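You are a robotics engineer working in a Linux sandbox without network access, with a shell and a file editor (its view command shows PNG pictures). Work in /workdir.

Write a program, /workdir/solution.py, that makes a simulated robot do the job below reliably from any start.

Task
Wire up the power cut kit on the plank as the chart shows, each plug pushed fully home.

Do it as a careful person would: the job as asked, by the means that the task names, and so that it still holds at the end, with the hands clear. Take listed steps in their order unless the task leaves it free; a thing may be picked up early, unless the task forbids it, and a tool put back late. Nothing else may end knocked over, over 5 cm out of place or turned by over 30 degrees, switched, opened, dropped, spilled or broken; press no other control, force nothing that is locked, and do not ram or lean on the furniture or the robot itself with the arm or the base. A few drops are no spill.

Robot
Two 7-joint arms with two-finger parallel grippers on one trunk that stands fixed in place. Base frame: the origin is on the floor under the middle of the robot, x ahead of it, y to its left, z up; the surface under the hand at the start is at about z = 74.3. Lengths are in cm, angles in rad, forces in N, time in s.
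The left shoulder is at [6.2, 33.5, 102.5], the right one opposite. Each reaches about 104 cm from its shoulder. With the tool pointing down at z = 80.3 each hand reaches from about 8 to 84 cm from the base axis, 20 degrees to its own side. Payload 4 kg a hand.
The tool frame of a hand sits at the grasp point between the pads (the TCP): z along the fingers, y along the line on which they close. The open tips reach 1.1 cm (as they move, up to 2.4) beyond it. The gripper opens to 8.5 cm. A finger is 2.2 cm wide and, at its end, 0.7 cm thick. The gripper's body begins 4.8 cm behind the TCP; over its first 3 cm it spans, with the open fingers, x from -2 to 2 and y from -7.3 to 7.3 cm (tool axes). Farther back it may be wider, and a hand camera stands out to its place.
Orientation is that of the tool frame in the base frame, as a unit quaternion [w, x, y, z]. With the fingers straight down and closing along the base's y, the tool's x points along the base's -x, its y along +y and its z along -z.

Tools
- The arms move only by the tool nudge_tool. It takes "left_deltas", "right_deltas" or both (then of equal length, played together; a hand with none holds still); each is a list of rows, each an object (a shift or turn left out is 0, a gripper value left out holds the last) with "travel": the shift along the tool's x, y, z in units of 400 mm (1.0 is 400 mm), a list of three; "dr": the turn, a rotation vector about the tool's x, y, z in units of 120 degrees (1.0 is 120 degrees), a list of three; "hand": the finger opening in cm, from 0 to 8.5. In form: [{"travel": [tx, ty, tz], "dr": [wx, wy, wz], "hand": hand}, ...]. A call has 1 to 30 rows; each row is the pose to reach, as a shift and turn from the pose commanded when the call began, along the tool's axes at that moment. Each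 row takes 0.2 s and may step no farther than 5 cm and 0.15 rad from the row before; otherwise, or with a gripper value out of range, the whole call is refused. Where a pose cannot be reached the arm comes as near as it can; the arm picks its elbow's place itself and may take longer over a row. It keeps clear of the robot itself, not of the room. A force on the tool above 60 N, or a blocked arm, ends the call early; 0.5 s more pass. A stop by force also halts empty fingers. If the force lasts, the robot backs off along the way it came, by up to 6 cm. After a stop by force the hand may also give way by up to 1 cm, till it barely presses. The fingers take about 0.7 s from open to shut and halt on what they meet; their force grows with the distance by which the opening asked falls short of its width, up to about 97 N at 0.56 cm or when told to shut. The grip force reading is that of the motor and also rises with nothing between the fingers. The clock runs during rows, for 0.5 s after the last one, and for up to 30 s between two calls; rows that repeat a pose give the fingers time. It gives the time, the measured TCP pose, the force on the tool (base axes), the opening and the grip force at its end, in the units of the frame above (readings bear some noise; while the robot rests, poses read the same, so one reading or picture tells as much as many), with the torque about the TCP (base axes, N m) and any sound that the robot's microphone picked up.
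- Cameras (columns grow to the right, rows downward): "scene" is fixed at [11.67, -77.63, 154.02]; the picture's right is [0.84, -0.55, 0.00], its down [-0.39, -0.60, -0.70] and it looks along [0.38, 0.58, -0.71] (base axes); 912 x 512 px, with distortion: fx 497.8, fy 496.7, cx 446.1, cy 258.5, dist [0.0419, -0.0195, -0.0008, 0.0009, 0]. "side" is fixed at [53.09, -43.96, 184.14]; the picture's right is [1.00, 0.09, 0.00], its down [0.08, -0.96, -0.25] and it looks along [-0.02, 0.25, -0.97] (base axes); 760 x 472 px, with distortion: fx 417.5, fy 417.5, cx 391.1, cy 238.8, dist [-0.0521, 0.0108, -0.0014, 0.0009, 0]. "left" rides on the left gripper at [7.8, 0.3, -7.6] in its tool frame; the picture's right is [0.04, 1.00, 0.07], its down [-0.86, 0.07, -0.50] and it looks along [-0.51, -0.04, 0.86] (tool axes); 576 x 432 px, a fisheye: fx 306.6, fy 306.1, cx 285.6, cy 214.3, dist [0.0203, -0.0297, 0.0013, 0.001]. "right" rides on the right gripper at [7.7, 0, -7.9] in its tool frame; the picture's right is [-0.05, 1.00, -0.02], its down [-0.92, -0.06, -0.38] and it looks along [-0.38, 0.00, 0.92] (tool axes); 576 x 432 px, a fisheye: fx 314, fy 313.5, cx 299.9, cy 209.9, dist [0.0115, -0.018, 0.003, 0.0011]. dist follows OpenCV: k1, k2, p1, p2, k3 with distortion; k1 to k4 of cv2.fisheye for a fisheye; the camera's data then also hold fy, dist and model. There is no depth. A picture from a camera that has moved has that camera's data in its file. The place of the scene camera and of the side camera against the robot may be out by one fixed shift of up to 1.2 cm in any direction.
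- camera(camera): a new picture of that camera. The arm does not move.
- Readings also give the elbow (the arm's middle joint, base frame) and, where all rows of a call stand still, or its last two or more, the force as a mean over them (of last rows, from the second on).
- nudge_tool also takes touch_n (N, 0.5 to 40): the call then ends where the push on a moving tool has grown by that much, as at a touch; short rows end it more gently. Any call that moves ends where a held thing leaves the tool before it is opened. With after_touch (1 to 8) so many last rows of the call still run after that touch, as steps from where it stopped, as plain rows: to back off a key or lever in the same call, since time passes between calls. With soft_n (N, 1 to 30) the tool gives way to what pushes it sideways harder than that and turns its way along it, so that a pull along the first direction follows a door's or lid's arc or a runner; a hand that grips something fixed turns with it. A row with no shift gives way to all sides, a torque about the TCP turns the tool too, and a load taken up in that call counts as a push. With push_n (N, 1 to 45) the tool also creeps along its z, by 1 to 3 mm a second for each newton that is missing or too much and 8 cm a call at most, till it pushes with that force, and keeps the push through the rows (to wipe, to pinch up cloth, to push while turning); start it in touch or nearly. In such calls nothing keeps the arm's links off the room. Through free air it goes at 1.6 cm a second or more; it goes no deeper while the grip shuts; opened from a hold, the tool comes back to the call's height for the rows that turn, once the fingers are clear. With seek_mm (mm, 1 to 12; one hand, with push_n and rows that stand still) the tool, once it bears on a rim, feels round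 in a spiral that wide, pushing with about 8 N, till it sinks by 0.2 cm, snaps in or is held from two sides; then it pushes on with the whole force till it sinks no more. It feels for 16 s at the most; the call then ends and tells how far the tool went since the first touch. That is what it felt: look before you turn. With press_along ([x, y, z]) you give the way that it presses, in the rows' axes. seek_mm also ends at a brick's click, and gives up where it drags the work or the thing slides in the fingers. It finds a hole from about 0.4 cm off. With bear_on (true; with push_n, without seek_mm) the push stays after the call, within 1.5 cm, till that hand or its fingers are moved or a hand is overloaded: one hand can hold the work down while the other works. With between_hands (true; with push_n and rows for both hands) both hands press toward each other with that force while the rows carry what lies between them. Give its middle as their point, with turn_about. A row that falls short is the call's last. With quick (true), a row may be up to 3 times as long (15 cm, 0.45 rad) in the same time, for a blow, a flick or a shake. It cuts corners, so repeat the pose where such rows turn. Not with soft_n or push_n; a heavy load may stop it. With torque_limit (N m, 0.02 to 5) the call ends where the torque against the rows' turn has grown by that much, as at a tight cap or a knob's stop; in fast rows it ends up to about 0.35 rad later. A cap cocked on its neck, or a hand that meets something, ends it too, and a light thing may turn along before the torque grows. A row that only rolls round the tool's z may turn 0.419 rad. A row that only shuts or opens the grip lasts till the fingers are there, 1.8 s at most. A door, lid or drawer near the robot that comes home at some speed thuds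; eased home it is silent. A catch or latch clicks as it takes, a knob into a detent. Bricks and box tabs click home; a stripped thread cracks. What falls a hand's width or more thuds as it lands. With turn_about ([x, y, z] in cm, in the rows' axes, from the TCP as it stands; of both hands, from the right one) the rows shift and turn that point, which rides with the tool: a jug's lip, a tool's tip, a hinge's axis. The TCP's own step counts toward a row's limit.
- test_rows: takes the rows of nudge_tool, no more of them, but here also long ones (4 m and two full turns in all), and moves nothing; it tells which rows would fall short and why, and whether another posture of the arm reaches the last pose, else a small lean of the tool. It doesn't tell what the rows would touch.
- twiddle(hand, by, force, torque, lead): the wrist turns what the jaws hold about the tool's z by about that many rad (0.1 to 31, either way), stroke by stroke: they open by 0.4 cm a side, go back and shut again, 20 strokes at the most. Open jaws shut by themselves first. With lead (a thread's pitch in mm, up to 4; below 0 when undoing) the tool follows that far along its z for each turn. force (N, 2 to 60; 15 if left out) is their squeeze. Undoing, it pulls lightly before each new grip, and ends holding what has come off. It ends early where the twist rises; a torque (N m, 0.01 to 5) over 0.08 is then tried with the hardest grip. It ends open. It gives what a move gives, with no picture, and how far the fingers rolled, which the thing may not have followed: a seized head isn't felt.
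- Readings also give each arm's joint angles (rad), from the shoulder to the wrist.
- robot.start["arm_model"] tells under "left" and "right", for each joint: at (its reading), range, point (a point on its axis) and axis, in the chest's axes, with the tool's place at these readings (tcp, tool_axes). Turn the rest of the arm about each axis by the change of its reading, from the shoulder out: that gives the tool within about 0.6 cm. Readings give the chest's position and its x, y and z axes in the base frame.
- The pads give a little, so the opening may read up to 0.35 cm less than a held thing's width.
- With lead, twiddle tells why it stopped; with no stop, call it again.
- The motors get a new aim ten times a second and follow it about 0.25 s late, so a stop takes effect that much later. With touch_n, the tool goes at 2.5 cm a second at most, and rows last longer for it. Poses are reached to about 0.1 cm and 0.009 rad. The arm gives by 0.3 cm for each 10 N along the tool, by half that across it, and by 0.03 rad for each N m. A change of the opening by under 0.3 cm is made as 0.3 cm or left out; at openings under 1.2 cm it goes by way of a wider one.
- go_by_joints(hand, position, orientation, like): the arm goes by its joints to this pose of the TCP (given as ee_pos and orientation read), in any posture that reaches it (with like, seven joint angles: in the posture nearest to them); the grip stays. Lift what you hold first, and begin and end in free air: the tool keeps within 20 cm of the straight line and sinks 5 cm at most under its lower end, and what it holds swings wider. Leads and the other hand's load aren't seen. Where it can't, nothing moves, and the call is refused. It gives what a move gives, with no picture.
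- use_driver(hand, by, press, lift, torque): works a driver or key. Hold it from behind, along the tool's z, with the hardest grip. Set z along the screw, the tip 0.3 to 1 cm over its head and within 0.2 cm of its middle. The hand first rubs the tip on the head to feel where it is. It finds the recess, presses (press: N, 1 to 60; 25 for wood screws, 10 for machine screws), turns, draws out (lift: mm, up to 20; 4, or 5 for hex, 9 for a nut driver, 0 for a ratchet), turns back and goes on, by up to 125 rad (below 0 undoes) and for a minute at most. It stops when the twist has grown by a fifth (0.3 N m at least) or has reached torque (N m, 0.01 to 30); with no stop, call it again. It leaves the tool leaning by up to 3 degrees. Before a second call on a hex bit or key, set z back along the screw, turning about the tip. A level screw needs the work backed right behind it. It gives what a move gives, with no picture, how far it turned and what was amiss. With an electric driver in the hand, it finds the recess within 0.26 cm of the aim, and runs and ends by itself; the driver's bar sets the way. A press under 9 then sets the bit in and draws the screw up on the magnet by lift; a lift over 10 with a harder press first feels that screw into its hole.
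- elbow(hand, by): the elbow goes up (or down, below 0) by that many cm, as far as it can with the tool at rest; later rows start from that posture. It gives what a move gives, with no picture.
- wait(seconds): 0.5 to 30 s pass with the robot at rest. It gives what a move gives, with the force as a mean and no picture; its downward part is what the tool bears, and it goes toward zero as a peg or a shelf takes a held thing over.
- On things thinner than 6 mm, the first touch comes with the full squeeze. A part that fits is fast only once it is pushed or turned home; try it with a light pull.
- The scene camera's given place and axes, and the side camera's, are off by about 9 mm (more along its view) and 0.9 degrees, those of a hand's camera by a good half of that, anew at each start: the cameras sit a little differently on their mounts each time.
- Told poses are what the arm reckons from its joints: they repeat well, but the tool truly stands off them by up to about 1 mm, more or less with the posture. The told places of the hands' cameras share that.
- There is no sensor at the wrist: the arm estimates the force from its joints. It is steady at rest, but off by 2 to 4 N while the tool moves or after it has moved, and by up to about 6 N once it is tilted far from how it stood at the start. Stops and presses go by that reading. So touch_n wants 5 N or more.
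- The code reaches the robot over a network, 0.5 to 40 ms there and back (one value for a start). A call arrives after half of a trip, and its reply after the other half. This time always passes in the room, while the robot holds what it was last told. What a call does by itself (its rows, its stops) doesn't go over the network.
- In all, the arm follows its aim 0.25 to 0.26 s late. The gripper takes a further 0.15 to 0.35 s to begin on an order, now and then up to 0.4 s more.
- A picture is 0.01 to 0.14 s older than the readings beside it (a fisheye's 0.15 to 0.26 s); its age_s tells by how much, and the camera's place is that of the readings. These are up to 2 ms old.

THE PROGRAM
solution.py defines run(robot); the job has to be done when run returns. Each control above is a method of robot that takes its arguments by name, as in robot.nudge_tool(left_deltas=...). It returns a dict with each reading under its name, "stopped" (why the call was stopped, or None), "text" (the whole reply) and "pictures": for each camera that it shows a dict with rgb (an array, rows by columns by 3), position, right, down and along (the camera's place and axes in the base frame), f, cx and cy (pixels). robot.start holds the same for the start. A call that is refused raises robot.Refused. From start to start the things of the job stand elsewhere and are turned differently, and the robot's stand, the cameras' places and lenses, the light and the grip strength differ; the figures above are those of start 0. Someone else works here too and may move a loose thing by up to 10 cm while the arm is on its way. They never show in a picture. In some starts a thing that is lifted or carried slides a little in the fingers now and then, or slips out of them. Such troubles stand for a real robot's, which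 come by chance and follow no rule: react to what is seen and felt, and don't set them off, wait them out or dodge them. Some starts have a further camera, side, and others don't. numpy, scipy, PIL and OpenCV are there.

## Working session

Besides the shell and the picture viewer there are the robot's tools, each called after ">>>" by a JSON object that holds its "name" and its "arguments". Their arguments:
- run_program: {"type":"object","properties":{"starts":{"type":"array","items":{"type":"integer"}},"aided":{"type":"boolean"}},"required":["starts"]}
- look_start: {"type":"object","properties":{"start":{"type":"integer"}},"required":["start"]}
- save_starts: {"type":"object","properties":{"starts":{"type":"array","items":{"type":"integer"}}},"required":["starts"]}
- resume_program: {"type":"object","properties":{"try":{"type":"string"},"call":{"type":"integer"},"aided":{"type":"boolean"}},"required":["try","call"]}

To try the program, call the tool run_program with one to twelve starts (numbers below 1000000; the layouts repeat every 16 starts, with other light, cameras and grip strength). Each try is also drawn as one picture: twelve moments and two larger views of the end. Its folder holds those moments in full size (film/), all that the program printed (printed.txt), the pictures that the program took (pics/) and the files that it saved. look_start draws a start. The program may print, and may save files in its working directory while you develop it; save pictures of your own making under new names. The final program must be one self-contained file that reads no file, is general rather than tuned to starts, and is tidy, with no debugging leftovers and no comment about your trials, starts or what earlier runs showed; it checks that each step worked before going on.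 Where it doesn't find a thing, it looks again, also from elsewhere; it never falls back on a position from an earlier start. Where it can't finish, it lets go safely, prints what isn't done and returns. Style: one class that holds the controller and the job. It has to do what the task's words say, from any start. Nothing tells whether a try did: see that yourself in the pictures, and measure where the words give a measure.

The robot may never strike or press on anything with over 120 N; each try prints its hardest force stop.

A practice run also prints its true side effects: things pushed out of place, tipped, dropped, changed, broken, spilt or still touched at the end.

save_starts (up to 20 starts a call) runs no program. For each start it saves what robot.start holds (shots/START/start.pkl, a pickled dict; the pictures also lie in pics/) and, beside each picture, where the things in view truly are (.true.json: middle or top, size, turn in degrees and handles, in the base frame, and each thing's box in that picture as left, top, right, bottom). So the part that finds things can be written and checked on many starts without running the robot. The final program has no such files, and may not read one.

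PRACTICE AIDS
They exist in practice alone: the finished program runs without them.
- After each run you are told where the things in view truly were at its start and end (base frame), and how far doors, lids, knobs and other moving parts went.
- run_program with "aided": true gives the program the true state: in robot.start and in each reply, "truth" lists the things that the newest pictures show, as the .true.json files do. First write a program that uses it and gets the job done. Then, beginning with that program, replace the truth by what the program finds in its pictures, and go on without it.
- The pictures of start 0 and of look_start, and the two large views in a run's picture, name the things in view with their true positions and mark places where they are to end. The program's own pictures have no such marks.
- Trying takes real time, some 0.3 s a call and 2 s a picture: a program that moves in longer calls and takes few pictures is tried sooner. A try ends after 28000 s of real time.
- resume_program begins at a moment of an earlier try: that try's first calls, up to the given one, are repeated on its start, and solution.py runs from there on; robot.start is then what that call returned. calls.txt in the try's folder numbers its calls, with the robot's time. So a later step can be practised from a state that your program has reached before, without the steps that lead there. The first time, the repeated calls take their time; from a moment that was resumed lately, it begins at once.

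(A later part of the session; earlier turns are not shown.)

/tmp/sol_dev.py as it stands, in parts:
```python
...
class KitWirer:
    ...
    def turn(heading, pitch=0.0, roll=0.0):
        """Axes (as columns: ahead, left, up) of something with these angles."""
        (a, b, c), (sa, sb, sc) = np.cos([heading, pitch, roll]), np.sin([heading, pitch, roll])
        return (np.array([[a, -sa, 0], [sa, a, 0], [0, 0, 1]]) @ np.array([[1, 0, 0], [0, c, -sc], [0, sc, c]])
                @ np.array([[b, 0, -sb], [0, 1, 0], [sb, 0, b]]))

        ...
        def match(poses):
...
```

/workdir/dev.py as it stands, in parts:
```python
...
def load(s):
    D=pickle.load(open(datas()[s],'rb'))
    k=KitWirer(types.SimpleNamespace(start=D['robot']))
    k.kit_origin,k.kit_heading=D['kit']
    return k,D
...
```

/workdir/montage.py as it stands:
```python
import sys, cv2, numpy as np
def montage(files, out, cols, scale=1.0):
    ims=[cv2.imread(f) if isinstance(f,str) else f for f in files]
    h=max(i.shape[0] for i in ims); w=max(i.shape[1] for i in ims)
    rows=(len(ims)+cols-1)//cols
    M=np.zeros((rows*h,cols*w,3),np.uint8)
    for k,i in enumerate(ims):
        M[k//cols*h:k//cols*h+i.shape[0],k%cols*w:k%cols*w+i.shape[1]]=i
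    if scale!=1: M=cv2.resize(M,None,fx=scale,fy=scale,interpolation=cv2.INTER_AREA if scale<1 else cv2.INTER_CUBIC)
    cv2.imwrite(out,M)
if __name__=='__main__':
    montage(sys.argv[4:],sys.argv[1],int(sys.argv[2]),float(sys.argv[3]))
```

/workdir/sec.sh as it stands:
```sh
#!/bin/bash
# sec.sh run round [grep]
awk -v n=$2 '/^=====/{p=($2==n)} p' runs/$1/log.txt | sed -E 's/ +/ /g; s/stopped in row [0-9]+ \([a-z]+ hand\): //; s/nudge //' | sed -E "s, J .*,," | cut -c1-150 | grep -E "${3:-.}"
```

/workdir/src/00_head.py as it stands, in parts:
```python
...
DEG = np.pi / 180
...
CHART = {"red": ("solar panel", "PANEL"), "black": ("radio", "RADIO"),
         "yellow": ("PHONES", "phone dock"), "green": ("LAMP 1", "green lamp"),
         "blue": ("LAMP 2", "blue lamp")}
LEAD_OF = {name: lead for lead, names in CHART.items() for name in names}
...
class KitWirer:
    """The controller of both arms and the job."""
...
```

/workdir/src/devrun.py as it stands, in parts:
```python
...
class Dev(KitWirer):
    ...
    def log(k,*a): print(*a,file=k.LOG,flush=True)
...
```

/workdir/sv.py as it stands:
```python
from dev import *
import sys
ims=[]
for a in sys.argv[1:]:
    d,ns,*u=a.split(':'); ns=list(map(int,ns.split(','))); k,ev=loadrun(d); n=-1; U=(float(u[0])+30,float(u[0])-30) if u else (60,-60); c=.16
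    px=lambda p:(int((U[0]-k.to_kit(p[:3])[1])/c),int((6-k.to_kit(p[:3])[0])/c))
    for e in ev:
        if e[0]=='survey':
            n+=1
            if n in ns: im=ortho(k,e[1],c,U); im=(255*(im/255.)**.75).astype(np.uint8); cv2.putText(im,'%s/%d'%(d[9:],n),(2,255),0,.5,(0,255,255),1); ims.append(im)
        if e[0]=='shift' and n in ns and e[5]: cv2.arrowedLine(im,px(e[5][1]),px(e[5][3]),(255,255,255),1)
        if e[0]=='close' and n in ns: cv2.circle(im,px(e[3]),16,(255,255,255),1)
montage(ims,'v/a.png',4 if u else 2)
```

>>> {"name": "run_program", "arguments": {"starts": [116,119,54,132,135,120,121,122]}}

```text
start 116: the program ran to its end; ended at 1801 s after 1010 calls; force stops 0; side effects: none; picture: runs/046_start116/film.png
truly, at the start (base frame, cm): red lead middle [55.7, 25.4, 73.7]; red plug middle [54.9, 13.0, 74.0], turned -173.0 degrees; red plug middle [59.3, 13.5, 74.0], turned -173.0 degrees; black lead middle [50.1, 25.1, 73.7]; black plug middle [44.3, 16.6, 73.8], turned 153.0 degrees; black plug middle [48.1, 15.2, 73.8], turned 160.0 degrees; yellow lead middle [58.3, -14.5, 73.7]; yellow plug middle [60.8, -6.6, 73.8], turned 14.0 degrees; yellow plug middle [57.6, -4.2, 73.8], turned -9.0 degrees; green lead middle [56.8, -38.5, 74.1]; green plug middle [48.6, -42.8, 74.2], turned 129.0 degrees; green plug middle [52.4, -50.5, 74.0], turned 170.0 degrees; blue lead middle [59.5, -31.4, 73.7]; blue plug middle [51.5, -21.9, 74.0], turned 62.0 degrees; blue plug middle [64.1, -17.7, 74.0], turned -16.0 degrees
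truly, at the end (base frame, cm): red lead middle [59.8, 21.1, 75.5]; red plug middle [69.2, 6.7, 78.0], turned -89.0 degrees; red plug middle [68.3, 35.1, 78.0], turned -87.0 degrees; black lead middle [62.8, 11.3, 76.5]; black plug middle [69.2, 2.2, 78.1], turned -90.0 degrees; black plug middle [68.7, 21.7, 78.0], turned -88.0 degrees; yellow lead middle [61.7, -12.8, 76.0]; yellow plug middle [69.4, -2.3, 78.0], turned -88.0 degrees; yellow plug middle [69.9, -21.8, 78.1], turned -88.0 degrees; green lead middle [64.8, -21.5, 76.9]; green plug middle [70.2, -32.2, 78.0], turned -91.0 degrees; green plug middle [69.5, -6.9, 78.0], turned -87.0 degrees; blue lead middle [62.8, -26.1, 76.1]; blue plug middle [69.6, -11.4, 78.1], turned -86.0 degrees; blue plug middle [70.5, -42.2, 78.1], turned -90.0 degrees
 RADIO:(brink) bluel:0. LAMP2:0. PHONE:0. phone:(kit)take0.4/0.2,carryX( the force on ),[pop]GONE, green:0. LAMP1:0. PHONE:(spread) phone:(kit) PHONE:(kit)take0.3/0.1, PHONE:0. phone:0. solar:0. PANEL:0. RADIO:(topple) RADIO:0. radio:(reach) radio:0. 1947

start 119: the program ran to its end; ended at 1313 s after 730 calls; force stops 0; side effects: none; picture: runs/046_start119/film.png
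truly, at the start (base frame, cm): red lead middle [58.1, 41.6, 75.2]; red plug middle [54.0, 37.3, 75.6], turned 173.0 degrees; red plug middle [56.7, 27.9, 75.6], turned -145.0 degrees; black lead middle [35.4, 41.6, 75.0]; black plug middle [40.1, 31.9, 75.4], turned -121.0 degrees; black plug middle [44.8, 37.9, 75.4], turned -137.0 degrees; yellow lead middle [46.0, 4.4, 75.4]; yellow plug middle [41.0, 13.0, 75.4], turned 21.0 degrees; yellow plug middle [45.4, 14.8, 75.4], turned 10.0 degrees; green lead middle [54.5, -17.3, 75.2]; green plug middle [49.0, -29.1, 75.6], turned 137.0 degrees; green plug middle [55.5, -25.5, 75.6], turned 125.0 degrees; blue lead middle [50.7, 4.3, 75.2]; blue plug middle [49.4, 17.5, 75.6], turned 5.0 degrees; blue plug middle [54.1, 16.5, 75.6], turned -11.0 degrees
truly, at the end (base frame, cm): red lead middle [59.4, 43.2, 77.2]; red plug middle [63.1, 55.7, 79.5], turned -84.0 degrees; red plug middle [66.2, 27.2, 79.5], turned -85.0 degrees; black lead middle [57.3, 31.8, 77.4]; black plug middle [66.7, 22.8, 79.5], turned -84.0 degrees; black plug middle [64.5, 42.3, 79.5], turned -83.0 degrees; yellow lead middle [64.3, 8.0, 77.9]; yellow plug middle [67.1, 18.4, 79.6], turned -83.0 degrees; yellow plug middle [69.3, -0.9, 79.5], turned -84.0 degrees; green lead middle [64.4, 1.6, 78.3]; green plug middle [70.3, -11.3, 79.6], turned -86.0 degrees; green plug middle [67.6, 14.1, 79.5], turned -84.0 degrees; blue lead middle [60.4, -6.8, 77.1]; blue plug middle [68.1, 9.7, 79.5], turned -84.0 degrees; blue plug middle [71.4, -21.3, 79.5], turned -85.0 degrees
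 PHONE:0. RADIO:(brink) phone:01. green:01. LAMP1:01. bluel:01. LAMP2:01. PANEL:01. solar:01. radio:0. RADIO:0.AGAIN0.16,0123 1488

start 54: the program ran to its end; ended at 3431 s after 1839 calls; force stops 0; side effects: none; picture: runs/046_start54/film.png
truly, at the start (base frame, cm): red lead middle [52.4, 38.5, 75.1]; red plug middle [54.7, 25.4, 75.4], turned -154.0 degrees; red plug middle [55.1, 29.7, 75.4], turned -127.0 degrees; black lead middle [46.8, 37.3, 75.2]; black plug middle [44.7, 27.9, 75.2], turned -171.0 degrees; black plug middle [48.9, 27.0, 75.2], turned 176.0 degrees; yellow lead middle [48.2, 12.3, 75.0]; yellow plug middle [53.9, 19.9, 75.2], turned -9.0 degrees; yellow plug middle [58.2, 14.6, 75.2], turned -72.0 degrees; green lead middle [54.7, -21.1, 75.1]; green plug middle [57.7, -32.6, 75.4], turned -169.0 degrees; green plug middle [56.0, -31.9, 75.4], turned -176.0 degrees; blue lead middle [63.8, -15.0, 75.0]; blue plug middle [53.9, -5.6, 75.4], turned 28.0 degrees; blue plug middle [64.8, -2.0, 75.4], turned 60.0 degrees
truly, at the end (base frame, cm): red lead middle [58.7, 31.5, 76.8]; red plug middle [68.1, 17.7, 79.5], turned -90.0 degrees; red plug middle [67.6, 46.0, 79.5], turned 178.0 degrees; black lead middle [59.1, 21.2, 77.5]; black plug middle [68.1, 13.2, 79.5], turned -92.0 degrees; black plug middle [57.7, 30.7, 75.7], turned 137.0 degrees; yellow lead middle [60.2, -1.2, 77.1]; yellow plug middle [68.2, 8.5, 79.5], turned -87.0 degrees; yellow plug middle [68.6, -10.9, 79.5], turned -90.0 degrees; green lead middle [63.9, -8.1, 78.4]; green plug middle [68.7, -21.4, 79.5], turned -90.0 degrees; green plug middle [68.3, 4.0, 79.4], turned -89.0 degrees; blue lead middle [63.1, -15.5, 77.6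]; blue plug middle [68.4, -0.6, 79.4], turned -89.0 degrees; blue plug middle [68.9, -31.4, 79.5], turned -89.0 degrees
Not done: the black lead is not home in the socket radio.
 bluel:(kit)take0.2/1.2, phone:0. PHONE:0[blk]. solar:0. PANEL:0. RADIO:0. radio:(edge) radio:(topple) radio:(topple) radio:(topple) radio:aside1.01, radio:(topple) radio:(topple) radio:(topple) radio:(topple) radio:(topple) radio:(topple) radio:(topple) radio:(topple) radio:nofit,(-)take0.4/0.0, green:(spread) green:0. LAMP1:0. bluel:(reach) bluel:01. LAMP2:0. radio:nofit,(-)take0.3/0.0, radio:nofit,(-)take0.4/0.0, radio:nofit,(-)take0.3/1.0, radio:(topple) radio:(topple) radio:(topple) radio:(edge)take0.3/0.1,carryX(), radio:(topple) radio:aside1.01, radio:(topple) radio:nofit,(-)take0.4/0.0, radio:aside1.01, radio:(topple) radio:(topple) radio:(edge) radio:(topple) radio:nofit, radio:(tried) radio:aside1.01, 3502

start 132: the program ran to its end; ended at 1362 s after 738 calls; force stops 0; side effects: none; picture: runs/046_start132/film.png
truly, at the start (base frame, cm): red lead middle [55.7, 25.4, 73.7]; red plug middle [54.9, 13.0, 74.0], turned -173.0 degrees; red plug middle [59.3, 13.5, 74.0], turned -173.0 degrees; black lead middle [50.2, 24.9, 73.7]; black plug middle [44.3, 16.6, 73.8], turned 153.0 degrees; black plug middle [48.1, 15.0, 73.8], turned 162.0 degrees; yellow lead middle [58.2, -14.6, 73.7]; yellow plug middle [60.5, -7.2, 73.8], turned 18.0 degrees; yellow plug middle [57.6, -4.0, 73.8], turned -13.0 degrees; green lead middle [56.8, -38.4, 74.1]; green plug middle [49.2, -42.3, 74.2], turned 131.0 degrees; green plug middle [52.4, -50.5, 74.0], turned 175.0 degrees; blue lead middle [59.7, -31.4, 73.7]; blue plug middle [51.7, -22.4, 74.0], turned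 70.0 degrees; blue plug middle [64.1, -17.7, 74.0], turned -17.0 degrees
truly, at the end (base frame, cm): red lead middle [59.7, 21.1, 75.6]; red plug middle [69.1, 6.7, 78.0], turned -90.0 degrees; red plug middle [68.4, 35.2, 78.0], turned -88.0 degrees; black lead middle [62.6, 11.8, 76.9]; black plug middle [69.3, 2.2, 78.1], turned -90.0 degrees; black plug middle [68.7, 21.7, 78.1], turned -88.0 degrees; yellow lead middle [61.6, -12.1, 75.5]; yellow plug middle [69.4, -2.3, 78.0], turned -87.0 degrees; yellow plug middle [69.9, -21.8, 78.0], turned -89.0 degrees; green lead middle [62.7, -20.1, 76.3]; green plug middle [70.2, -32.3, 78.0], turned 92.0 degrees; green plug middle [69.5, -6.8, 78.0], turned -88.0 degrees; blue lead middle [62.5, -26.6, 75.3]; blue plug middle [69.6, -11.3, 78.0], turned -87.0 degrees; blue plug middle [70.5, -42.2, 78.1], turned -90.0 degrees
 RADIO:(brink) bluel:0. LAMP2:0. PHONE:0. phone:0. LAMP1:0. green:0. solar:0. PANEL:0. RADIO:0.AGAIN0.66,0123 radio:(reach) radio:0. 1552

start 135: the program ran to its end; ended at 4096 s after 2398 calls; force stops 3, the hardest at 62 N; side effects: none; picture: runs/046_start135/film.png
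truly, at the start (base frame, cm): red lead middle [58.1, 41.6, 75.2]; red plug middle [53.9, 37.2, 75.6], turned 174.0 degrees; red plug middle [56.2, 27.5, 75.6], turned -150.0 degrees; black lead middle [35.4, 41.6, 75.0]; black plug middle [40.1, 31.9, 75.4], turned -121.0 degrees; black plug middle [44.8, 37.9, 75.4], turned -138.0 degrees; yellow lead middle [46.2, 4.5, 75.4]; yellow plug middle [41.0, 13.0, 75.4], turned 23.0 degrees; yellow plug middle [45.4, 14.8, 75.4], turned 12.0 degrees; green lead middle [54.4, -17.4, 75.2]; green plug middle [49.0, -29.1, 75.6], turned 138.0 degrees; green plug middle [55.6, -26.0, 75.6], turned 130.0 degrees; blue lead middle [50.7, 4.4, 75.2]; blue plug middle [49.4, 17.5, 75.6], turned 6.0 degrees; blue plug middle [54.1, 16.5, 75.6], turned -11.0 degrees
truly, at the end (base frame, cm): red lead middle [55.8, 40.1, 77.1]; red plug middle [66.2, 27.2, 79.6], turned -84.0 degrees; red plug middle [63.1, 55.7, 79.6], turned -83.0 degrees; black lead middle [57.3, 31.9, 77.6]; black plug middle [66.7, 22.8, 79.6], turned -84.0 degrees; black plug middle [64.5, 42.3, 79.6], turned -84.0 degrees; yellow lead middle [60.0, 8.1, 79.1]; yellow plug middle [69.2, -0.9, 79.6], turned 95.0 degrees; yellow plug middle [67.1, 18.5, 79.5], turned 96.0 degrees; green lead middle [64.4, 1.4, 78.7]; green plug middle [70.3, -11.3, 79.6], turned -86.0 degrees; green plug middle [67.7, 14.1, 79.6], turned -83.0 degrees; blue lead middle [60.7, -4.9, 77.5]; blue plug middle [68.0, 9.7, 79.5], turned -83.0 degrees; blue plug middle [71.4, -21.3, 79.6], turned -85.0 degrees
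 PHONE:0. RADIO:(brink) phone:(reach) phone:[STOP in row 1 (left hand): the held thing left the tool; the commanded pose i]take0.8/0.0,aside0.00, phone:(reach)[STOP in row 1 (left hand): the force on the tool passed its limit at 60 N (th]take0.8/0.0, phone:(reach) phone:anew1.89>1.65,01[blk]2[blk]3FAIL,aside1.59, phone:aside0.97, phone:(topple) phone:01[blk]2[blk]3FAIL,aside0.97,carryX(: the force on), phone:(topple) bluel:0. LAMP2:0. phone:(topple) again phone:(-)carryX(the force on t), phone:(topple) green:0. LAMP1:0. again phone:(-)carryX(the force on t), again phone:(-)carryX(: the force on), solar:0. PANEL:0. radio:(crowd) radio:0. RADIO:0. again phone:nofit,noplan, again phone:nofit,(-)take1.0/0.2,carryX( the force on ), again phone:noplan, again phone:noplan, again phone:(-)take0.3/0.3,[pop]GONE,AGAIN0.30,01[blk]2[blk]3 PHONE:(kit) PHONE:0.AGAIN0.14,012[STOP in row 11 (left hand): the force on the tool passed its limit at 62 N (t]3 again phone:(-)take0.3/0.2,carryX(the force on t), phone:(topple) again phone:(-)carryX(the force on t), again phone:(-)[pop]GONE, again PHONE:(edge) again PHONE:(topple) again PHONE:(-) again phone:(topple) phone:0.AGAIN0.18,0123 again PHONE:(edge) PHONE:(topple) PHONE:(tried) PHONE:0.AGAIN0.12,012[STOP in row 12 (left hand): the force on the tool passed its limit at 61 N (t]3 4427

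start 120: the program ran to its end; ended at 1346 s after 749 calls; force stops 0; side effects: none; picture: runs/046_start120/film.png
truly, at the start (base frame, cm): red lead middle [63.4, 24.9, 75.3]; red plug middle [57.9, 18.2, 75.4], turned -180.0 degrees; red plug middle [57.3, 13.0, 75.5], turned -173.0 degrees; black lead middle [46.1, 39.3, 75.0]; black plug middle [42.8, 28.4, 75.2], turned 174.0 degrees; black plug middle [55.5, 33.2, 75.2], turned -122.0 degrees; yellow lead middle [54.9, -4.3, 75.2]; yellow plug middle [51.0, 5.0, 75.2], turned 11.0 degrees; yellow plug middle [55.4, 5.7, 75.2], turned 7.0 degrees; green lead middle [42.6, -17.0, 74.8]; green plug middle [51.3, -24.6, 75.4], turned -119.0 degrees; green plug middle [53.7, -20.4, 75.4], turned -111.0 degrees; blue lead middle [60.1, -11.0, 75.2]; blue plug middle [60.8, 1.5, 75.4], turned -12.0 degrees; blue plug middle [64.9, 1.2, 75.4], turned -12.0 degrees
truly, at the end (base frame, cm): red lead middle [62.7, 36.2, 77.6]; red plug middle [70.5, 20.2, 79.3], turned -92.0 degrees; red plug middle [70.2, 48.9, 79.3], turned -89.0 degrees; black lead middle [62.1, 25.6, 77.2]; black plug middle [70.5, 15.8, 79.3], turned -89.0 degrees; black plug middle [70.3, 35.4, 79.3], turned -89.0 degrees; yellow lead middle [62.5, 1.7, 77.1]; yellow plug middle [70.6, 11.5, 79.3], turned -89.0 degrees; yellow plug middle [70.8, -8.0, 79.3], turned -90.0 degrees; green lead middle [62.8, -5.7, 78.2]; green plug middle [70.6, 7.1, 79.2], turned -89.0 degrees; green plug middle [70.8, -18.5, 79.3], turned -91.0 degrees; blue lead middle [63.3, -14.5, 76.7]; blue plug middle [70.7, 2.8, 79.3], turned -89.0 degrees; blue plug middle [70.9, -28.5, 79.3], turned -90.0 degrees
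 RADIO:(brink) bluel:0. LAMP2:01. phone:0. PHONE:0. green:0. LAMP1:01. PANEL:(crowd) PANEL:01. solar:(kit) solar:01. radio:0. RADIO:0. 1571

start 121: the program ran to its end; ended at 1733 s after 919 calls; force stops 1, the hardest at 60 N; side effects: none; picture: runs/046_start121/film.png
truly, at the start (base frame, cm): red lead middle [58.3, 12.3, 73.7]; red plug middle [50.7, 2.2, 74.0], turned 160.0 degrees; red plug middle [56.3, 0.4, 74.0], turned 149.0 degrees; black lead middle [46.1, 24.0, 73.8]; black plug middle [49.7, 17.3, 74.0], turned -164.0 degrees; black plug middle [46.9, 13.1, 73.9], turned -158.0 degrees; yellow lead middle [56.8, -15.1, 73.7]; yellow plug middle [53.0, -5.8, 73.9], turned 10.0 degrees; yellow plug middle [57.3, -5.0, 73.9], turned 10.0 degrees; green lead middle [56.7, -33.2, 73.9]; green plug middle [51.1, -44.6, 74.0], turned 152.0 degrees; green plug middle [58.0, -42.3, 74.0], turned 122.0 degrees; blue lead middle [54.2, -32.6, 73.7]; blue plug middle [57.5, -20.1, 74.0], turned -25.0 degrees; blue plug middle [61.5, -22.0, 74.0], turned -25.0 degrees
truly, at the end (base frame, cm): red lead middle [62.7, 19.5, 75.7]; red plug middle [69.8, 4.0, 78.0], turned -98.0 degrees; red plug middle [73.5, 32.6, 78.0], turned -97.0 degrees; black lead middle [65.1, 9.8, 77.1]; black plug middle [69.2, -0.3, 78.0], turned -98.0 degrees; black plug middle [71.7, 19.1, 78.0], turned -96.0 degrees; yellow lead middle [59.3, -13.4, 75.8]; yellow plug middle [68.6, -4.6, 78.0], turned -97.0 degrees; yellow plug middle [66.1, -23.9, 78.0], turned -100.0 degrees; green lead middle [57.6, -21.1, 75.8]; green plug middle [64.7, -34.3, 78.0], turned -97.0 degrees; green plug middle [68.1, -8.9, 78.0], turned -97.0 degrees; blue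 lead middle [57.9, -27.8, 75.3]; blue plug middle [67.4, -13.1, 78.1], turned -99.0 degrees; blue plug middle [63.4, -44.2, 78.0], turned -99.0 degrees
 solar:0. PANEL:0. radio:0. RADIO:(crowd) RADIO:0. bluel:0. LAMP2:(crowd) LAMP2:0. phone:0. PHONE:01[blk]2[blk]3FAIL,aside1.60, PHONE:01. LAMP1:(kit) green:0. LAMP1:0.AGAIN0.05,012[STOP in row 13 (right hand): the force on the tool passed its limit at 60 N (]3AGAIN0.14,012[blk]3AGAIN0.34,0123 1907

start 122: the program ran to its end; ended at 1366 s after 752 calls; force stops 0; side effects: none; picture: runs/046_start122/film.png
truly, at the start (base frame, cm): red lead middle [57.4, 42.8, 74.5]; red plug middle [52.0, 35.1, 74.9], turned -135.0 degrees; red plug middle [59.7, 29.0, 74.8], turned -176.0 degrees; black lead middle [51.7, 24.0, 74.7]; black plug middle [53.9, 14.8, 74.7], turned -148.0 degrees; black plug middle [57.9, 15.9, 74.7], turned -173.0 degrees; yellow lead middle [46.7, 14.6, 74.5]; yellow plug middle [43.2, 23.5, 74.7], turned 3.0 degrees; yellow plug middle [48.9, 25.2, 74.7], turned 1.0 degrees; green lead middle [45.1, -19.5, 74.5]; green plug middle [55.1, -24.9, 74.8], turned -109.0 degrees; green plug middle [55.6, -22.8, 74.8], turned -99.0 degrees; blue lead middle [52.1, -12.1, 74.5]; blue plug middle [51.0, 1.6, 74.8], turned 24.0 degrees; blue plug middle [55.8, -2.8, 74.8], turned -10.0 degrees
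truly, at the end (base frame, cm): red lead middle [59.0, 41.5, 76.4]; red plug middle [64.5, 25.5, 78.8], turned -84.0 degrees; red plug middle [61.3, 54.3, 78.8], turned -84.0 degrees; black lead middle [55.8, 29.7, 76.9]; black plug middle [65.0, 21.2, 78.8], turned -84.0 degrees; black plug middle [62.7, 40.7, 78.8], turned -83.0 degrees; yellow lead middle [58.4, 6.4, 76.7]; yellow plug middle [65.4, 17.0, 78.8], turned -84.0 degrees; yellow plug middle [67.6, -2.3, 78.8], turned -84.0 degrees; green lead middle [58.4, -1.0, 76.5]; green plug middle [68.6, -12.8, 78.7], turned -84.0 degrees; green plug middle [65.9, 12.8, 78.7], turned -83.0 degrees; blue lead middle [60.1, -9.5, 76.2]; blue plug middle [66.4, 8.5, 78.8], turned -83.0 degrees; blue plug middle [69.7, -22.7, 78.7], turned -85.0 degrees
 solar:(kit) PANEL:0. solar:0. radio:0. RADIO:0. bluel:0. LAMP2:01.AGAIN0.46,01[blk]2[blk]3 phone:0. PHONE:0. green:(spread) LAMP1:take0.3/1.1,0. green:0. 1519
```

```bash
cd /workdir && cp final_v4.py solution.py; python3 sv.py 046_start54:5,6,7,8,9,10,11,12,13,14,15,16,18,20,28,30,33,36,40,44:20; for r in 6 7 8 9 10 11; do ./sec.sh 046_start54 $r "=====|FIT|TOPPLE|TAKE|SHIFT|force"; done
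```

```text
===== 6 radio 1.17 [-21.15 10.7 0.49 150. 0. 0. ]
FIT 3 [-21.17 10.32 0.8 159.28 -0.67 90. ] true None
SHIFT ('left', array([-21.17, 10.32, 2.5 , -20.72, 0. , 0. ]), np.float64(1.8800000000000001), array([ -19. , 16. , 2.8 , -111.25, 0. , 0. ]))
TAKE -0.03 1.01
===== 7 radio 1.03 [-19.05 16.25 0.49 90. 0. 0. ]
FIT 3 [-19.13 16.87 0.83 86.68 1. 90. ] true None
TOPPLE left [-18.32 13.42 3.69 86.68 30. 40. ]
TAKE 0.0 1.01
===== 8 radio 1.11 [-20.55 13.25 0.49 97.5 0. 0. ]
FIT 3 [-20.72 13.05 0.79 101.4 0.1 90. ] true None
TOPPLE right [-21.03 9.52 3.69 101.4 30. -40. ]
TAKE -0.07 1.01
===== 9 radio 1.2 [-19.65 11.3 0.49 105. 0. 0. ]
FIT 3 [-19.85 11.1 0.81 110.07 -0.92 90. ] true None
TOPPLE right [-19.62 7.56 3.69 110.07 30. -40. ]
TAKE 0.03 1.01
===== 10 radio 1.19 [-18.75 9.95 0.49 112.5 0. 0. ]
FIT 3 [-18.56 9.5 0.99 119.76 2.94 0. ] true None
FIT 4 [-18.72 9.37 0.84 119.63 1.07 90. ] true None
TAKE -0.0 1.01
===== 11 radio 1.07 [-18.6 16.55 0.49 75. 0. 0. ]
FIT 3 [-18.61 16.15 0.85 72.62 0.32 90. ] true None
TOPPLE left [-20.58 13.2 3.69 72.62 30. -40. ]
TAKE 0.06 1.01
```

View /workdir/v/a.png

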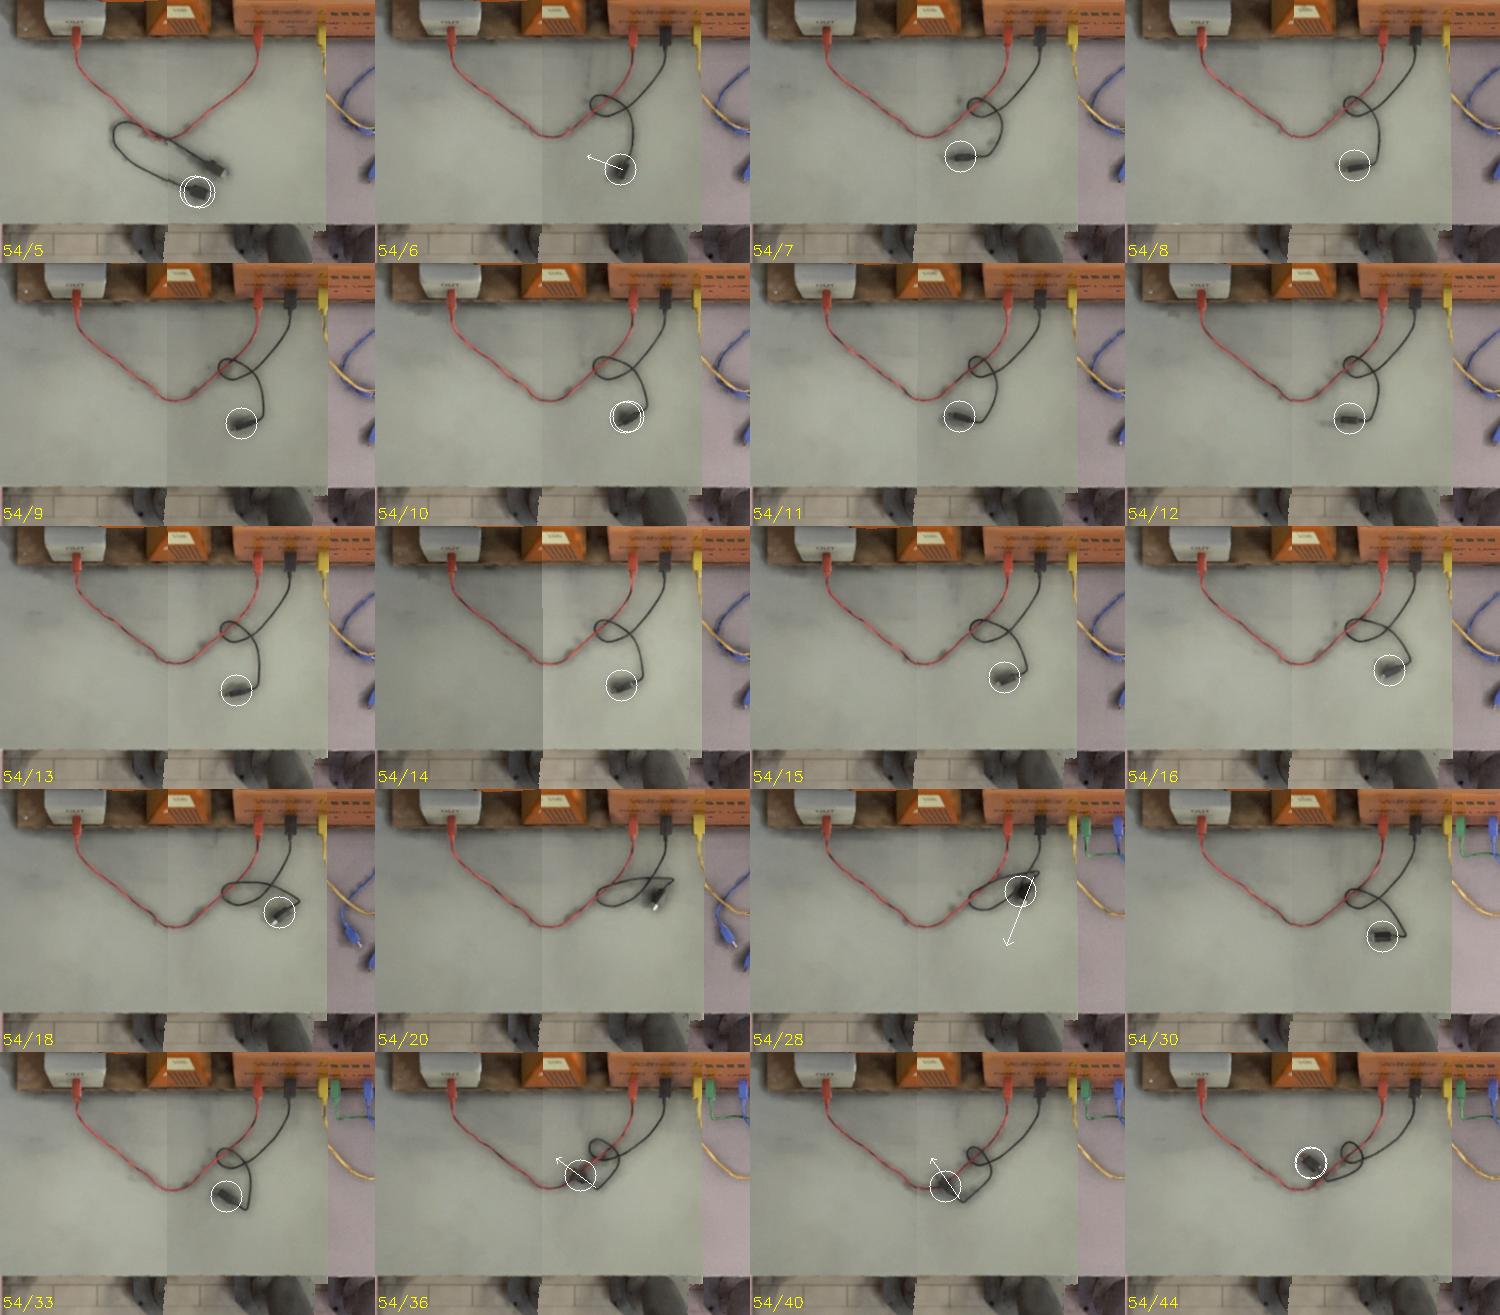

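```bash
cd /workdir && ./sec.sh 046_start135 3 | tail -9; ./sec.sh 046_start135 4 "SHIFT|TAKE|force"; ./sec.sh 046_start135 6 "FIT|TAKE|ROCK| (18|27|36|44) "; ./sec.sh 046_start135 9 "FIT|TAKE|ROCK| (18|27|36|44) |force"; ./sec.sh 046_start121 9 "FIT|TAKE|ROCK| (18|27|36|44) "; python3 sv.py 046_start135:2,3,4,5,6,7,8,9,10,13,14,15,18,25,29,30:-8
```

```text
TAKE 0.76 0.0
 l [ -16.48 13.39 3.53 -166.13 30.01 -0.03] [0.3 0. 0. ] 1.57 409.3
 l [ -14.59 13.84 8.02 -166.13 30.01 -0.03] [-1. 0.4 -2. ] 1.59 411.9
 l [ -14.53 13.91 15.95 -166.13 30.01 -0.03] [-0.1 0.2 -1. ] 1.59 415.6
 l [-18.36 12.57 26.68 0.14 8.6 -0.25] [ 0.3 -0.9 0.9] 8.53 420.9
 l [-18.51 36.71 26.68 -0.07 8.61 -0.01] [ 0.3 -1. -0.1] 8.53 424.3
 l [-28.53 31.49 34.04 -6.16 0. -0. ] [-0.3 -0.3 -1.1] 8.53 427.2
 r [-18.83 -12.56 27.04 -0.2 8.83 -0.24] [ 0.9 0.7 -0.9] 8.53 430.4
 r [-18.9 -36.64 27.23 -0.19 8.83 -0.13] [ 0.9 0.7 -1.2] 8.53 433.5
SHIFT ('left', array([-17.4 , 14.22, 2.5 , 0.52, 0. , 0. ]), np.float64(2.5602451642131387), array([-18. , 9. , 2.8 , 111.25, 0. , 0. ]))
 l [-17.42 14.31 3.23 0.49 -0.22 0.24] [-0.4 0.1 0.3] 2.59 458.7 the force on the tool changed by as much as was asked; the c
 l [-17.47 14.36 3.25 0.49 -0.11 0.12] [ 0.2 -0.3 0.6] 0.0 459.9 the force on the tool passed its limit at 60 N (the readings
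TAKE 0.75 0.0
FIT 3 [ -16.5 10.57 0.49 -135.73 -0. -0.02] true None
FIT 4 [ -16.5 10.58 0.49 -135.78 -0.01 -0.01] true None
TAKE -0.03 1.89
ROCK 18 [ 1.28 -0.1 0.45]
ROCK 27 [ 1.4 -0. 0.41]
 l [ -1.82 -19.52 7.92 -0.13 20.94 1.08] [-0.1 -0.7 1.5] 1.65 611.3 36 the arm was blocked (hand on something outside); the comman
ROCK 36 [1.24 0.05 0.27]
 l [ -2.06 -19.61 7.6 0.21 28.21 0.38] [-2.5 -0.4 2.2] 1.59 615.2 44 the arm was blocked (hand on something outside); the comman
ROCK 44 [ 1.36 -0.07 0.36]
FIT 3 [ -9.65 -16.61 1.06 60.91 19.3 0. ] true None
FIT 4 [ -9.62 -16.65 1.27 60.11 21.24 0. ] true None
TAKE -0.05 1.76
ROCK 18 [0.68 0.1 0.49]
ROCK 27 [1.47 0.13 1.07]
 r [ -1.96 -19.7 8.01 -0.09 25.97 0.81] [-3. -0.2 0.2] 0.97 846.7 36 the arm was blocked (hand on something outside); the comma
ROCK 36 [ 1.43 -0.16 1.06]
 r [ -1.7 -19.54 7.8 0.04 17.77 0.29] [-0.7 0.2 -1.2] 0.97 851.9 44 the arm was blocked (hand on something outside); the comma
ROCK 44 [ 1.33 -0.01 0.39]
 r [-10.95 -25.08 4.26 -0.15 30.45 0.23] [1.8 0.7 0.2] 0.97 867.7 the force on the tool changed by as much as was asked; the
FIT 3 [-16.49 -4.16 0.44 85.06 -0. 0.01] true None
FIT 4 [-16.48 -4.16 0.45 84.77 0. 0.02] true None
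TAKE 0.05 1.6
ROCK 18 [0.86 0.17 0.43]
ROCK 27 [ 1.48 -0.06 0.87]
 r [-1.73 -0.21 8.06 -0.08 19.53 -0.34] [-0.1 -2. -1.3] 1.6 1120.3 36 the arm was blocked (hand on something outside); the comma
ROCK 36 [ 1.28 -0.23 0.56]
 r [-1.98 0.27 6.86 0.04 28.31 -0.26] [-0.8 -2.6 0.6] 1.6 1124.3 44 the arm was blocked (hand on something outside); the comma
ROCK 44 [ 1.44 0.26 -0.15]
```

View /workdir/v/a.png

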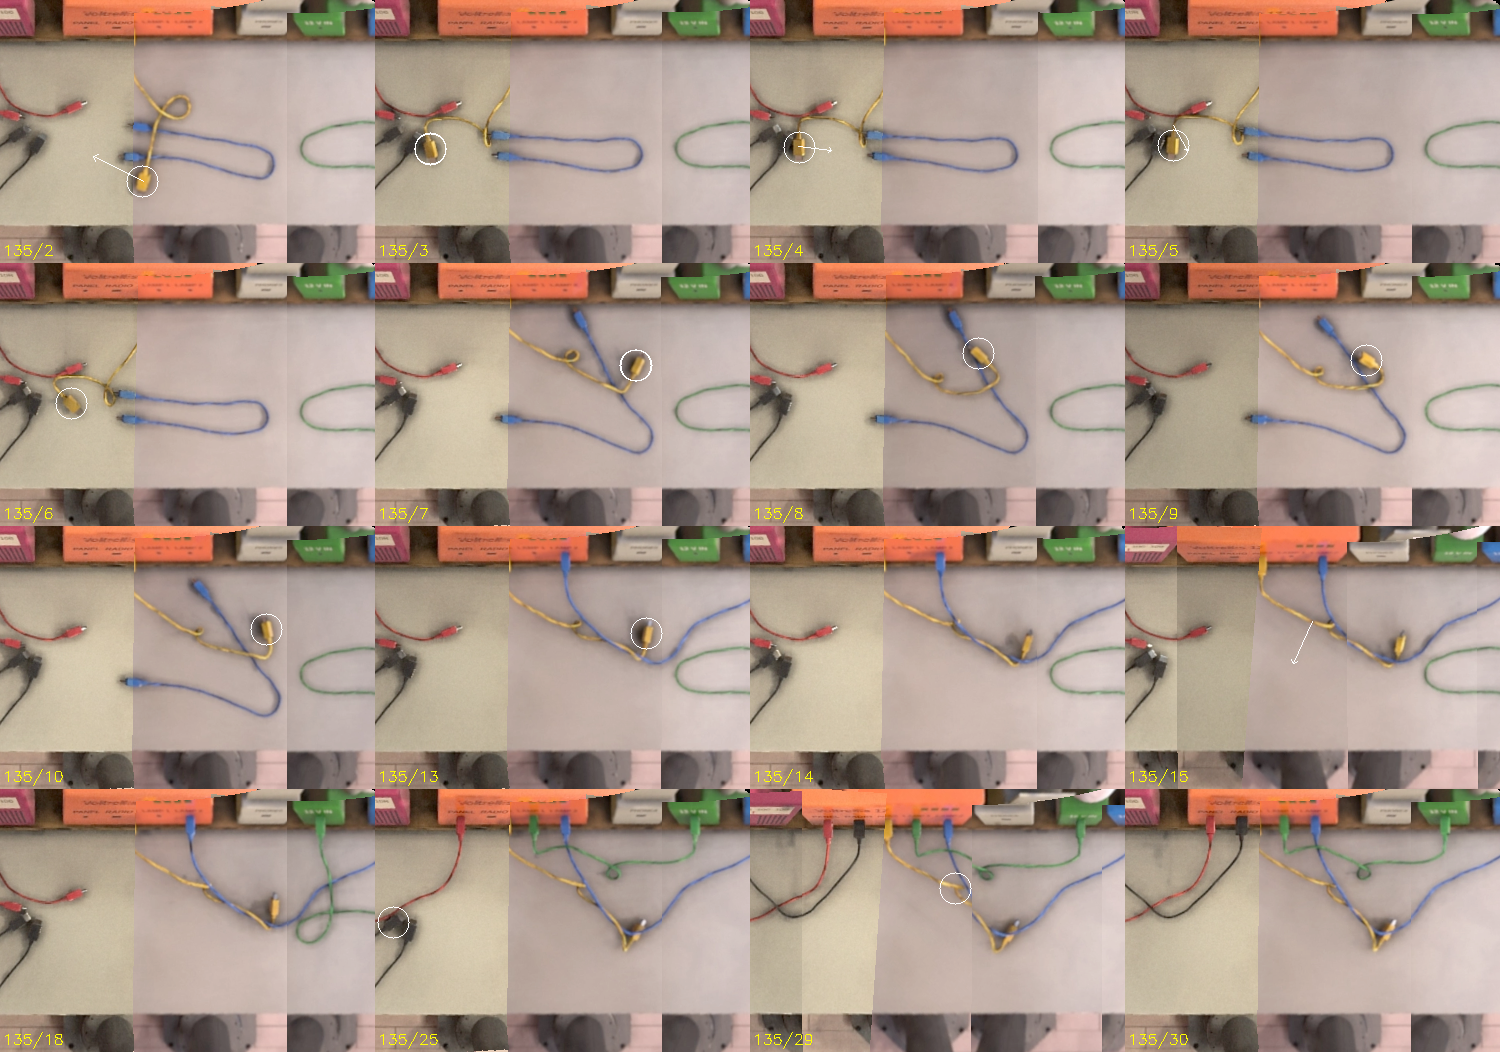

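```bash
cd /workdir && cat > st_order.py <<'E'
import glob,re,numpy as np
from dev import CHART,LEAD_OF
R=[]
for f in sorted(glob.glob('runs/0[2-9]*/log.txt')):
    if int(f[5:8])<20: continue
    T=open(f).read().split('=====')[1:]; E=[]
    for t in T:
        m=re.match(r' (\d+) ([A-Za-z ]+?(?: [12])?) (-?[\d.]+) \[(.*?)\]',t)
        if m: E.append((m[2],float(m[3]),np.array(m[4].split(),float),'snap' in t))
    for lead,ns in CHART.items():
        L=[e for e in E if e[0] in ns]; ok=[i for i,e in enumerate(L) if e[3]]
        if not ok or ok[0]+1>=len(L): continue
        a,b=L[ok[0]],L[ok[0]+1]; th=(a[2][3]+180)%360-180
        R.append((f[5:-8],lead,(th>0)==(a[0]==ns[1]),round(th),ok[0],len(L)-ok[0]-2,a[2][0],b[2][0],round((b[2][3]+180)%360-180)*(1 if b[0]==ns[0] else -1)))
for flat in (0,1):
  for op in (True,False):
    S=[r for r in R if r[2]==op and (r[1] in('black','yellow'))==flat and abs(r[3])>35]
    print('flat',flat,'opening',op,len(S),'extra rounds',np.bincount([min(r[5],8) for r in S]),'x2 pct',np.percentile([r[7] for r in S],[0,5,50,95,100]).round(),'hd2',np.histogram([r[8] for r in S],np.arange(-180,181,45))[0])
for r in R:
    if r[5]>=2: print(r[:6],round(r[6]),round(r[7]),r[8])
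E
python3 st_order.py | sed 's/np\.//g'
```

```text
flat 0 opening True 86 extra rounds [77  8  1] x2 pct [-24. -20. -15. -10. -10.] hd2 [ 0  0  0  1  1 45 34  5]
flat 0 opening False 53 extra rounds [43  4  3  1  2] x2 pct [-23. -22. -15.  -6.  -4.] hd2 [ 9 22  8  5  2  0  4  3]
flat 1 opening True 51 extra rounds [44  5  1  0  1] x2 pct [-28. -27. -16. -13.  -6.] hd2 [ 0  0  0  0  0 27 23  1]
flat 1 opening False 37 extra rounds [13 12  3  1  0  2  1  0  5] x2 pct [-28. -24. -15.  -4.  -3.] hd2 [ 4  9  1  1  7  3  1 11]
('026_start32', 'blue', True_, 30, 0, 2) -12 -17 82
('026_start33', 'black', False_, -98, 0, 2) -24 -4 -8
('026_start34', 'green', False_, -98, 0, 2) -28 -16 -142
('026_start36', 'yellow', False_, 105, 0, 2) -10 -6 45
('026_start38', 'blue', False_, 150, 1, 3) -21 -15 150
('030_start44', 'blue', False_, 105, 4, 4) -14 -18 180
('030_start46', 'black', False_, -60, 1, 6) -11 -15 -128
('030_start47', 'black', False_, -75, 1, 10) -11 -20 -150
('032_start54', 'black', False_, -112, 0, 10) -25 -21 150
('032_start54', 'blue', False_, 82, 3, 2) -19 -17 165
('032_start57', 'black', True_, -60, 0, 2) -25 -14 90
('032_start62', 'black', False_, -52, 1, 3) -11 -15 -120
('032_start63', 'black', False_, -75, 1, 5) -10 -3 0
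('032_start63', 'blue', True_, 0, 11, 3) -5 -10 -52
('034_start76', 'blue', False_, -82, 2, 4) -19 -14 105
('034_start83', 'yellow', False_, 68, 1, 2) -18 -22 180
('034_start87', 'yellow', False_, 105, 0, 28) -28 -23 -165
('037_start74', 'red', False_, -30, 1, 2) -16 -5 -68
('037_start77', 'green', True_, -68, 0, 2) -8 -15 82
('037_start78', 'green', False_, -98, 4, 2) -21 -22 -158
('037_start80', 'blue', True_, 22, 0, 4) -12 -16 82
('037_start99', 'yellow', True_, 135, 6, 4) -23 -9 90
('037_start99', 'blue', True_, 30, 5, 5) -9 -13 38
('046_start116', 'yellow', False_, 105, 0, 5) -10 -3 15
('046_start135', 'yellow', False_, 105, 0, 33) -28 -23 -165
('046_start54', 'black', False_, -112, 0, 32) -25 -21 150
```

```bash
cd /workdir && cat > st_order2.py <<'E'
import glob,re,json,pickle,numpy as np,os
from dev import *
LAY={}
for s in range(16):
    ds=[d for d in sorted(glob.glob('runs/0[2-9]*/data.pkl')) if int(d.split('start')[1].split('/')[0])%16==s and int(d[5:8])>=25]
    for d in sorted(ds,key=os.path.getsize):
        st=pickle.load(open(d,'rb')).get('state',{})
        if st.get('kit_origin') is not None: break
    f=[f for f in glob.glob('shots/*/pics/*.true.json')+glob.glob('shots/*/*.true.json') if int(f.split('/')[1])%16==s]
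    best=[]
    for p in f:
        j=json.load(open(p)); T=[t for t in (j if isinstance(j,list) else j['things']) if t['name'].endswith('plug')]
        if len(T)>len(best): best=T
    R=KitWirer.turn(st['kit_heading']); LAY[s]={l:[np.r_[((np.array(t['centre'])-st['kit_origin'])@R)[:2],(t['yaw']+90-st['kit_heading']/DEG+180)%360-180] for t in best if t['name'].startswith(l)] for l in CHART}
    print(s,' | '.join(l[:3]+' '+' '.join('%d,%d,%d'%tuple(np.round(p)) for p in sorted(LAY[s][l],key=lambda p:-p[0])) for l in CHART))
pickle.dump(LAY,open('lay.pkl','wb'))
out={True:[],False:[]}
for f in sorted(glob.glob('runs/0[2-9]*/log.txt')):
    T=open(f).read().split('=====')[1:]; E=[]
    for t in T:
        m=re.match(r' (\d+) ([A-Za-z ]+?(?: [12])?) (-?[\d.]+) \[(.*?)\]',t)
        if m: E.append((m[2],float(m[3]),np.array(m[4].split(),float),'snap' in t))
    for lead,ns in CHART.items():
        L=[e for e in E if e[0] in ns]
        if len(L)<2 or not L[0][3]: continue
        a,b=L[:2]; th=(a[2][3]+180)%360-180; P=LAY[int(f.split('start')[1].split('/')[0])%16][lead]; o=max(P,key=lambda p:np.linalg.norm(p[:2]-a[2][:2]))
        out[bool((th>0)==(a[0]==ns[1]))].append((round(o[0]),round(b[2][0])))
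for op in out: print(op,sorted(out[op])[:40])
E
python3 st_order2.py
```

```text
0 red -6,4,-79 -8,5,-61 | bla -14,23,-101 -26,22,-142 | yel -19,10,86 -20,13,72 | gre -12,-50,-140 -16,-45,-135 | blu -12,1,27 -18,4,68
1 red -9,23,-60 -9,19,-83 | bla -13,16,-64 -24,11,-93 | yel -19,-2,48 -24,0,56 | gre -5,-52,-93 -12,-47,-91 | blu -5,-14,115 -15,-20,156
2 red -11,9,-65 -19,8,-104 | bla -24,17,-109 -27,19,-111 | yel -11,-2,116 -15,-4,116 | gre -17,-24,-84 -28,-32,-99 | blu -13,-13,105 -16,-15,109
3 red -3,23,-55 -14,22,-96 | bla -7,8,-64 -14,3,-57 | yel -25,-1,130 -28,-8,132 | gre -16,-27,-97 -23,-33,-96 | blu -6,-4,100 -8,-2,94
4 red -11,16,-85 -15,16,-85 | bla -22,18,-112 -26,20,-119 | yel -10,-4,101 -13,-1,79 | gre -19,-48,-104 -23,-40,-143 | blu -7,-15,72 -20,-19,149
5 red -3,21,-62 -5,15,-72 | bla -22,21,-129 -24,25,-142 | yel -13,13,85 -23,9,108 | gre -6,-43,-40 -23,-48,-94 | blu -12,-16,71 -20,-16,91
6 red -5,19,-46 -13,18,-51 | bla -22,19,-100 -25,21,-80 | yel -11,6,18 -15,12,81 | gre -13,-41,-80 -14,-40,-87 | blu -5,-11,149 -16,-14,117
7 red -11,10,-69 -13,20,-103 | bla -21,22,-54 -27,16,-38 | yel -23,-1,96 -28,-3,106 | gre -18,-43,-146 -24,-45,-137 | blu -14,-1,73 -19,1,89
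8 red -14,7,-94 -14,2,-76 | bla -16,22,-32 -29,17,-97 | yel -16,-6,96 -21,-6,100 | gre -18,-32,-21 -21,-36,-30 | blu -7,-10,77 -11,-10,79
9 red -14,3,-114 -20,4,-101 | bla -23,19,-69 -25,15,-58 | yel -13,-2,108 -17,-3,108 | gre -7,-39,-139 -14,-42,-110 | blu -6,-18,73 -10,-17,73
10 red -6,13,-93 -13,19,-51 | bla -9,0,-87 -13,-1,-64 | yel -17,10,85 -23,9,87 | gre -15,-39,-16 -16,-41,-25 | blu -13,-19,74 -17,-14,109
11 red -8,23,-81 -10,19,-74 | bla -13,15,-59 -28,13,-85 | yel -13,3,66 -13,5,44 | gre -19,-46,-139 -25,-39,-120 | blu -7,-12,75 -9,-14,68
12 red -7,15,-46 -11,8,-54 | bla -14,22,-72 -20,14,-70 | yel -10,-4,98 -14,-4,99 | gre -22,-33,-126 -25,-30,-126 | blu -4,-12,142 -10,-13,106
13 red -8,6,-41 -13,2,-88 | bla -18,29,173 -21,32,176 | yel -18,-1,101 -25,-6,115 | gre -7,-53,-104 -12,-45,-115 | blu -9,-17,136 -10,-21,128
14 red -3,18,-74 -13,15,-80 | bla -6,4,-93 -11,5,-93 | yel -23,-4,86 -25,1,81 | gre -22,-32,-124 -22,-34,-143 | blu -4,-12,99 -6,-15,108
15 red -11,13,-103 -18,9,-106 | bla -6,5,-75 -10,4,-75 | yel -23,-6,148 -24,-3,160 | gre -16,-40,-72 -21,-47,-66 | blu -5,-9,111 -5,-17,121
True [(-28, -28), (-28, -28), (-28, -27), (-28, -27), (-27, -27), (-25, -25), (-25, -20), (-25, -19), (-25, -18), (-23, -22), (-23, -20), (-23, -19), (-23, -19), (-23, -19), (-23, -19), (-23, -19), (-23, -14), (-23, -13), (-21, -20), (-21, -19), (-21, -19), (-21, -18), (-21, -18), (-20, -20), (-20, -20), (-20, -20), (-20, -20), (-20, -19), (-20, -19), (-20, -18), (-20, -18), (-20, -18), (-20, -16), (-19, -19), (-19, -18), (-19, -18), (-19, -18), (-19, -16), (-18, -18), (-18, -18)]
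False [(-25, -24), (-24, -24), (-24, -21), (-23, -23), (-23, -23), (-23, -23), (-23, -23), (-23, -10), (-23, -7), (-22, -28), (-22, -22), (-22, -22), (-22, -21), (-22, -21), (-22, -21), (-21, -20), (-21, -20), (-21, -19), (-19, -19), (-19, -19), (-19, -18), (-19, -17), (-19, -10), (-18, -17), (-18, -17), (-18, -16), (-18, -16), (-18, -16), (-18, -15), (-17, -16), (-16, -6), (-14, -15), (-14, -14), (-14, -10), (-14, -6), (-13, -13), (-13, -13), (-13, -13), (-13, -13), (-13, -9)]
```

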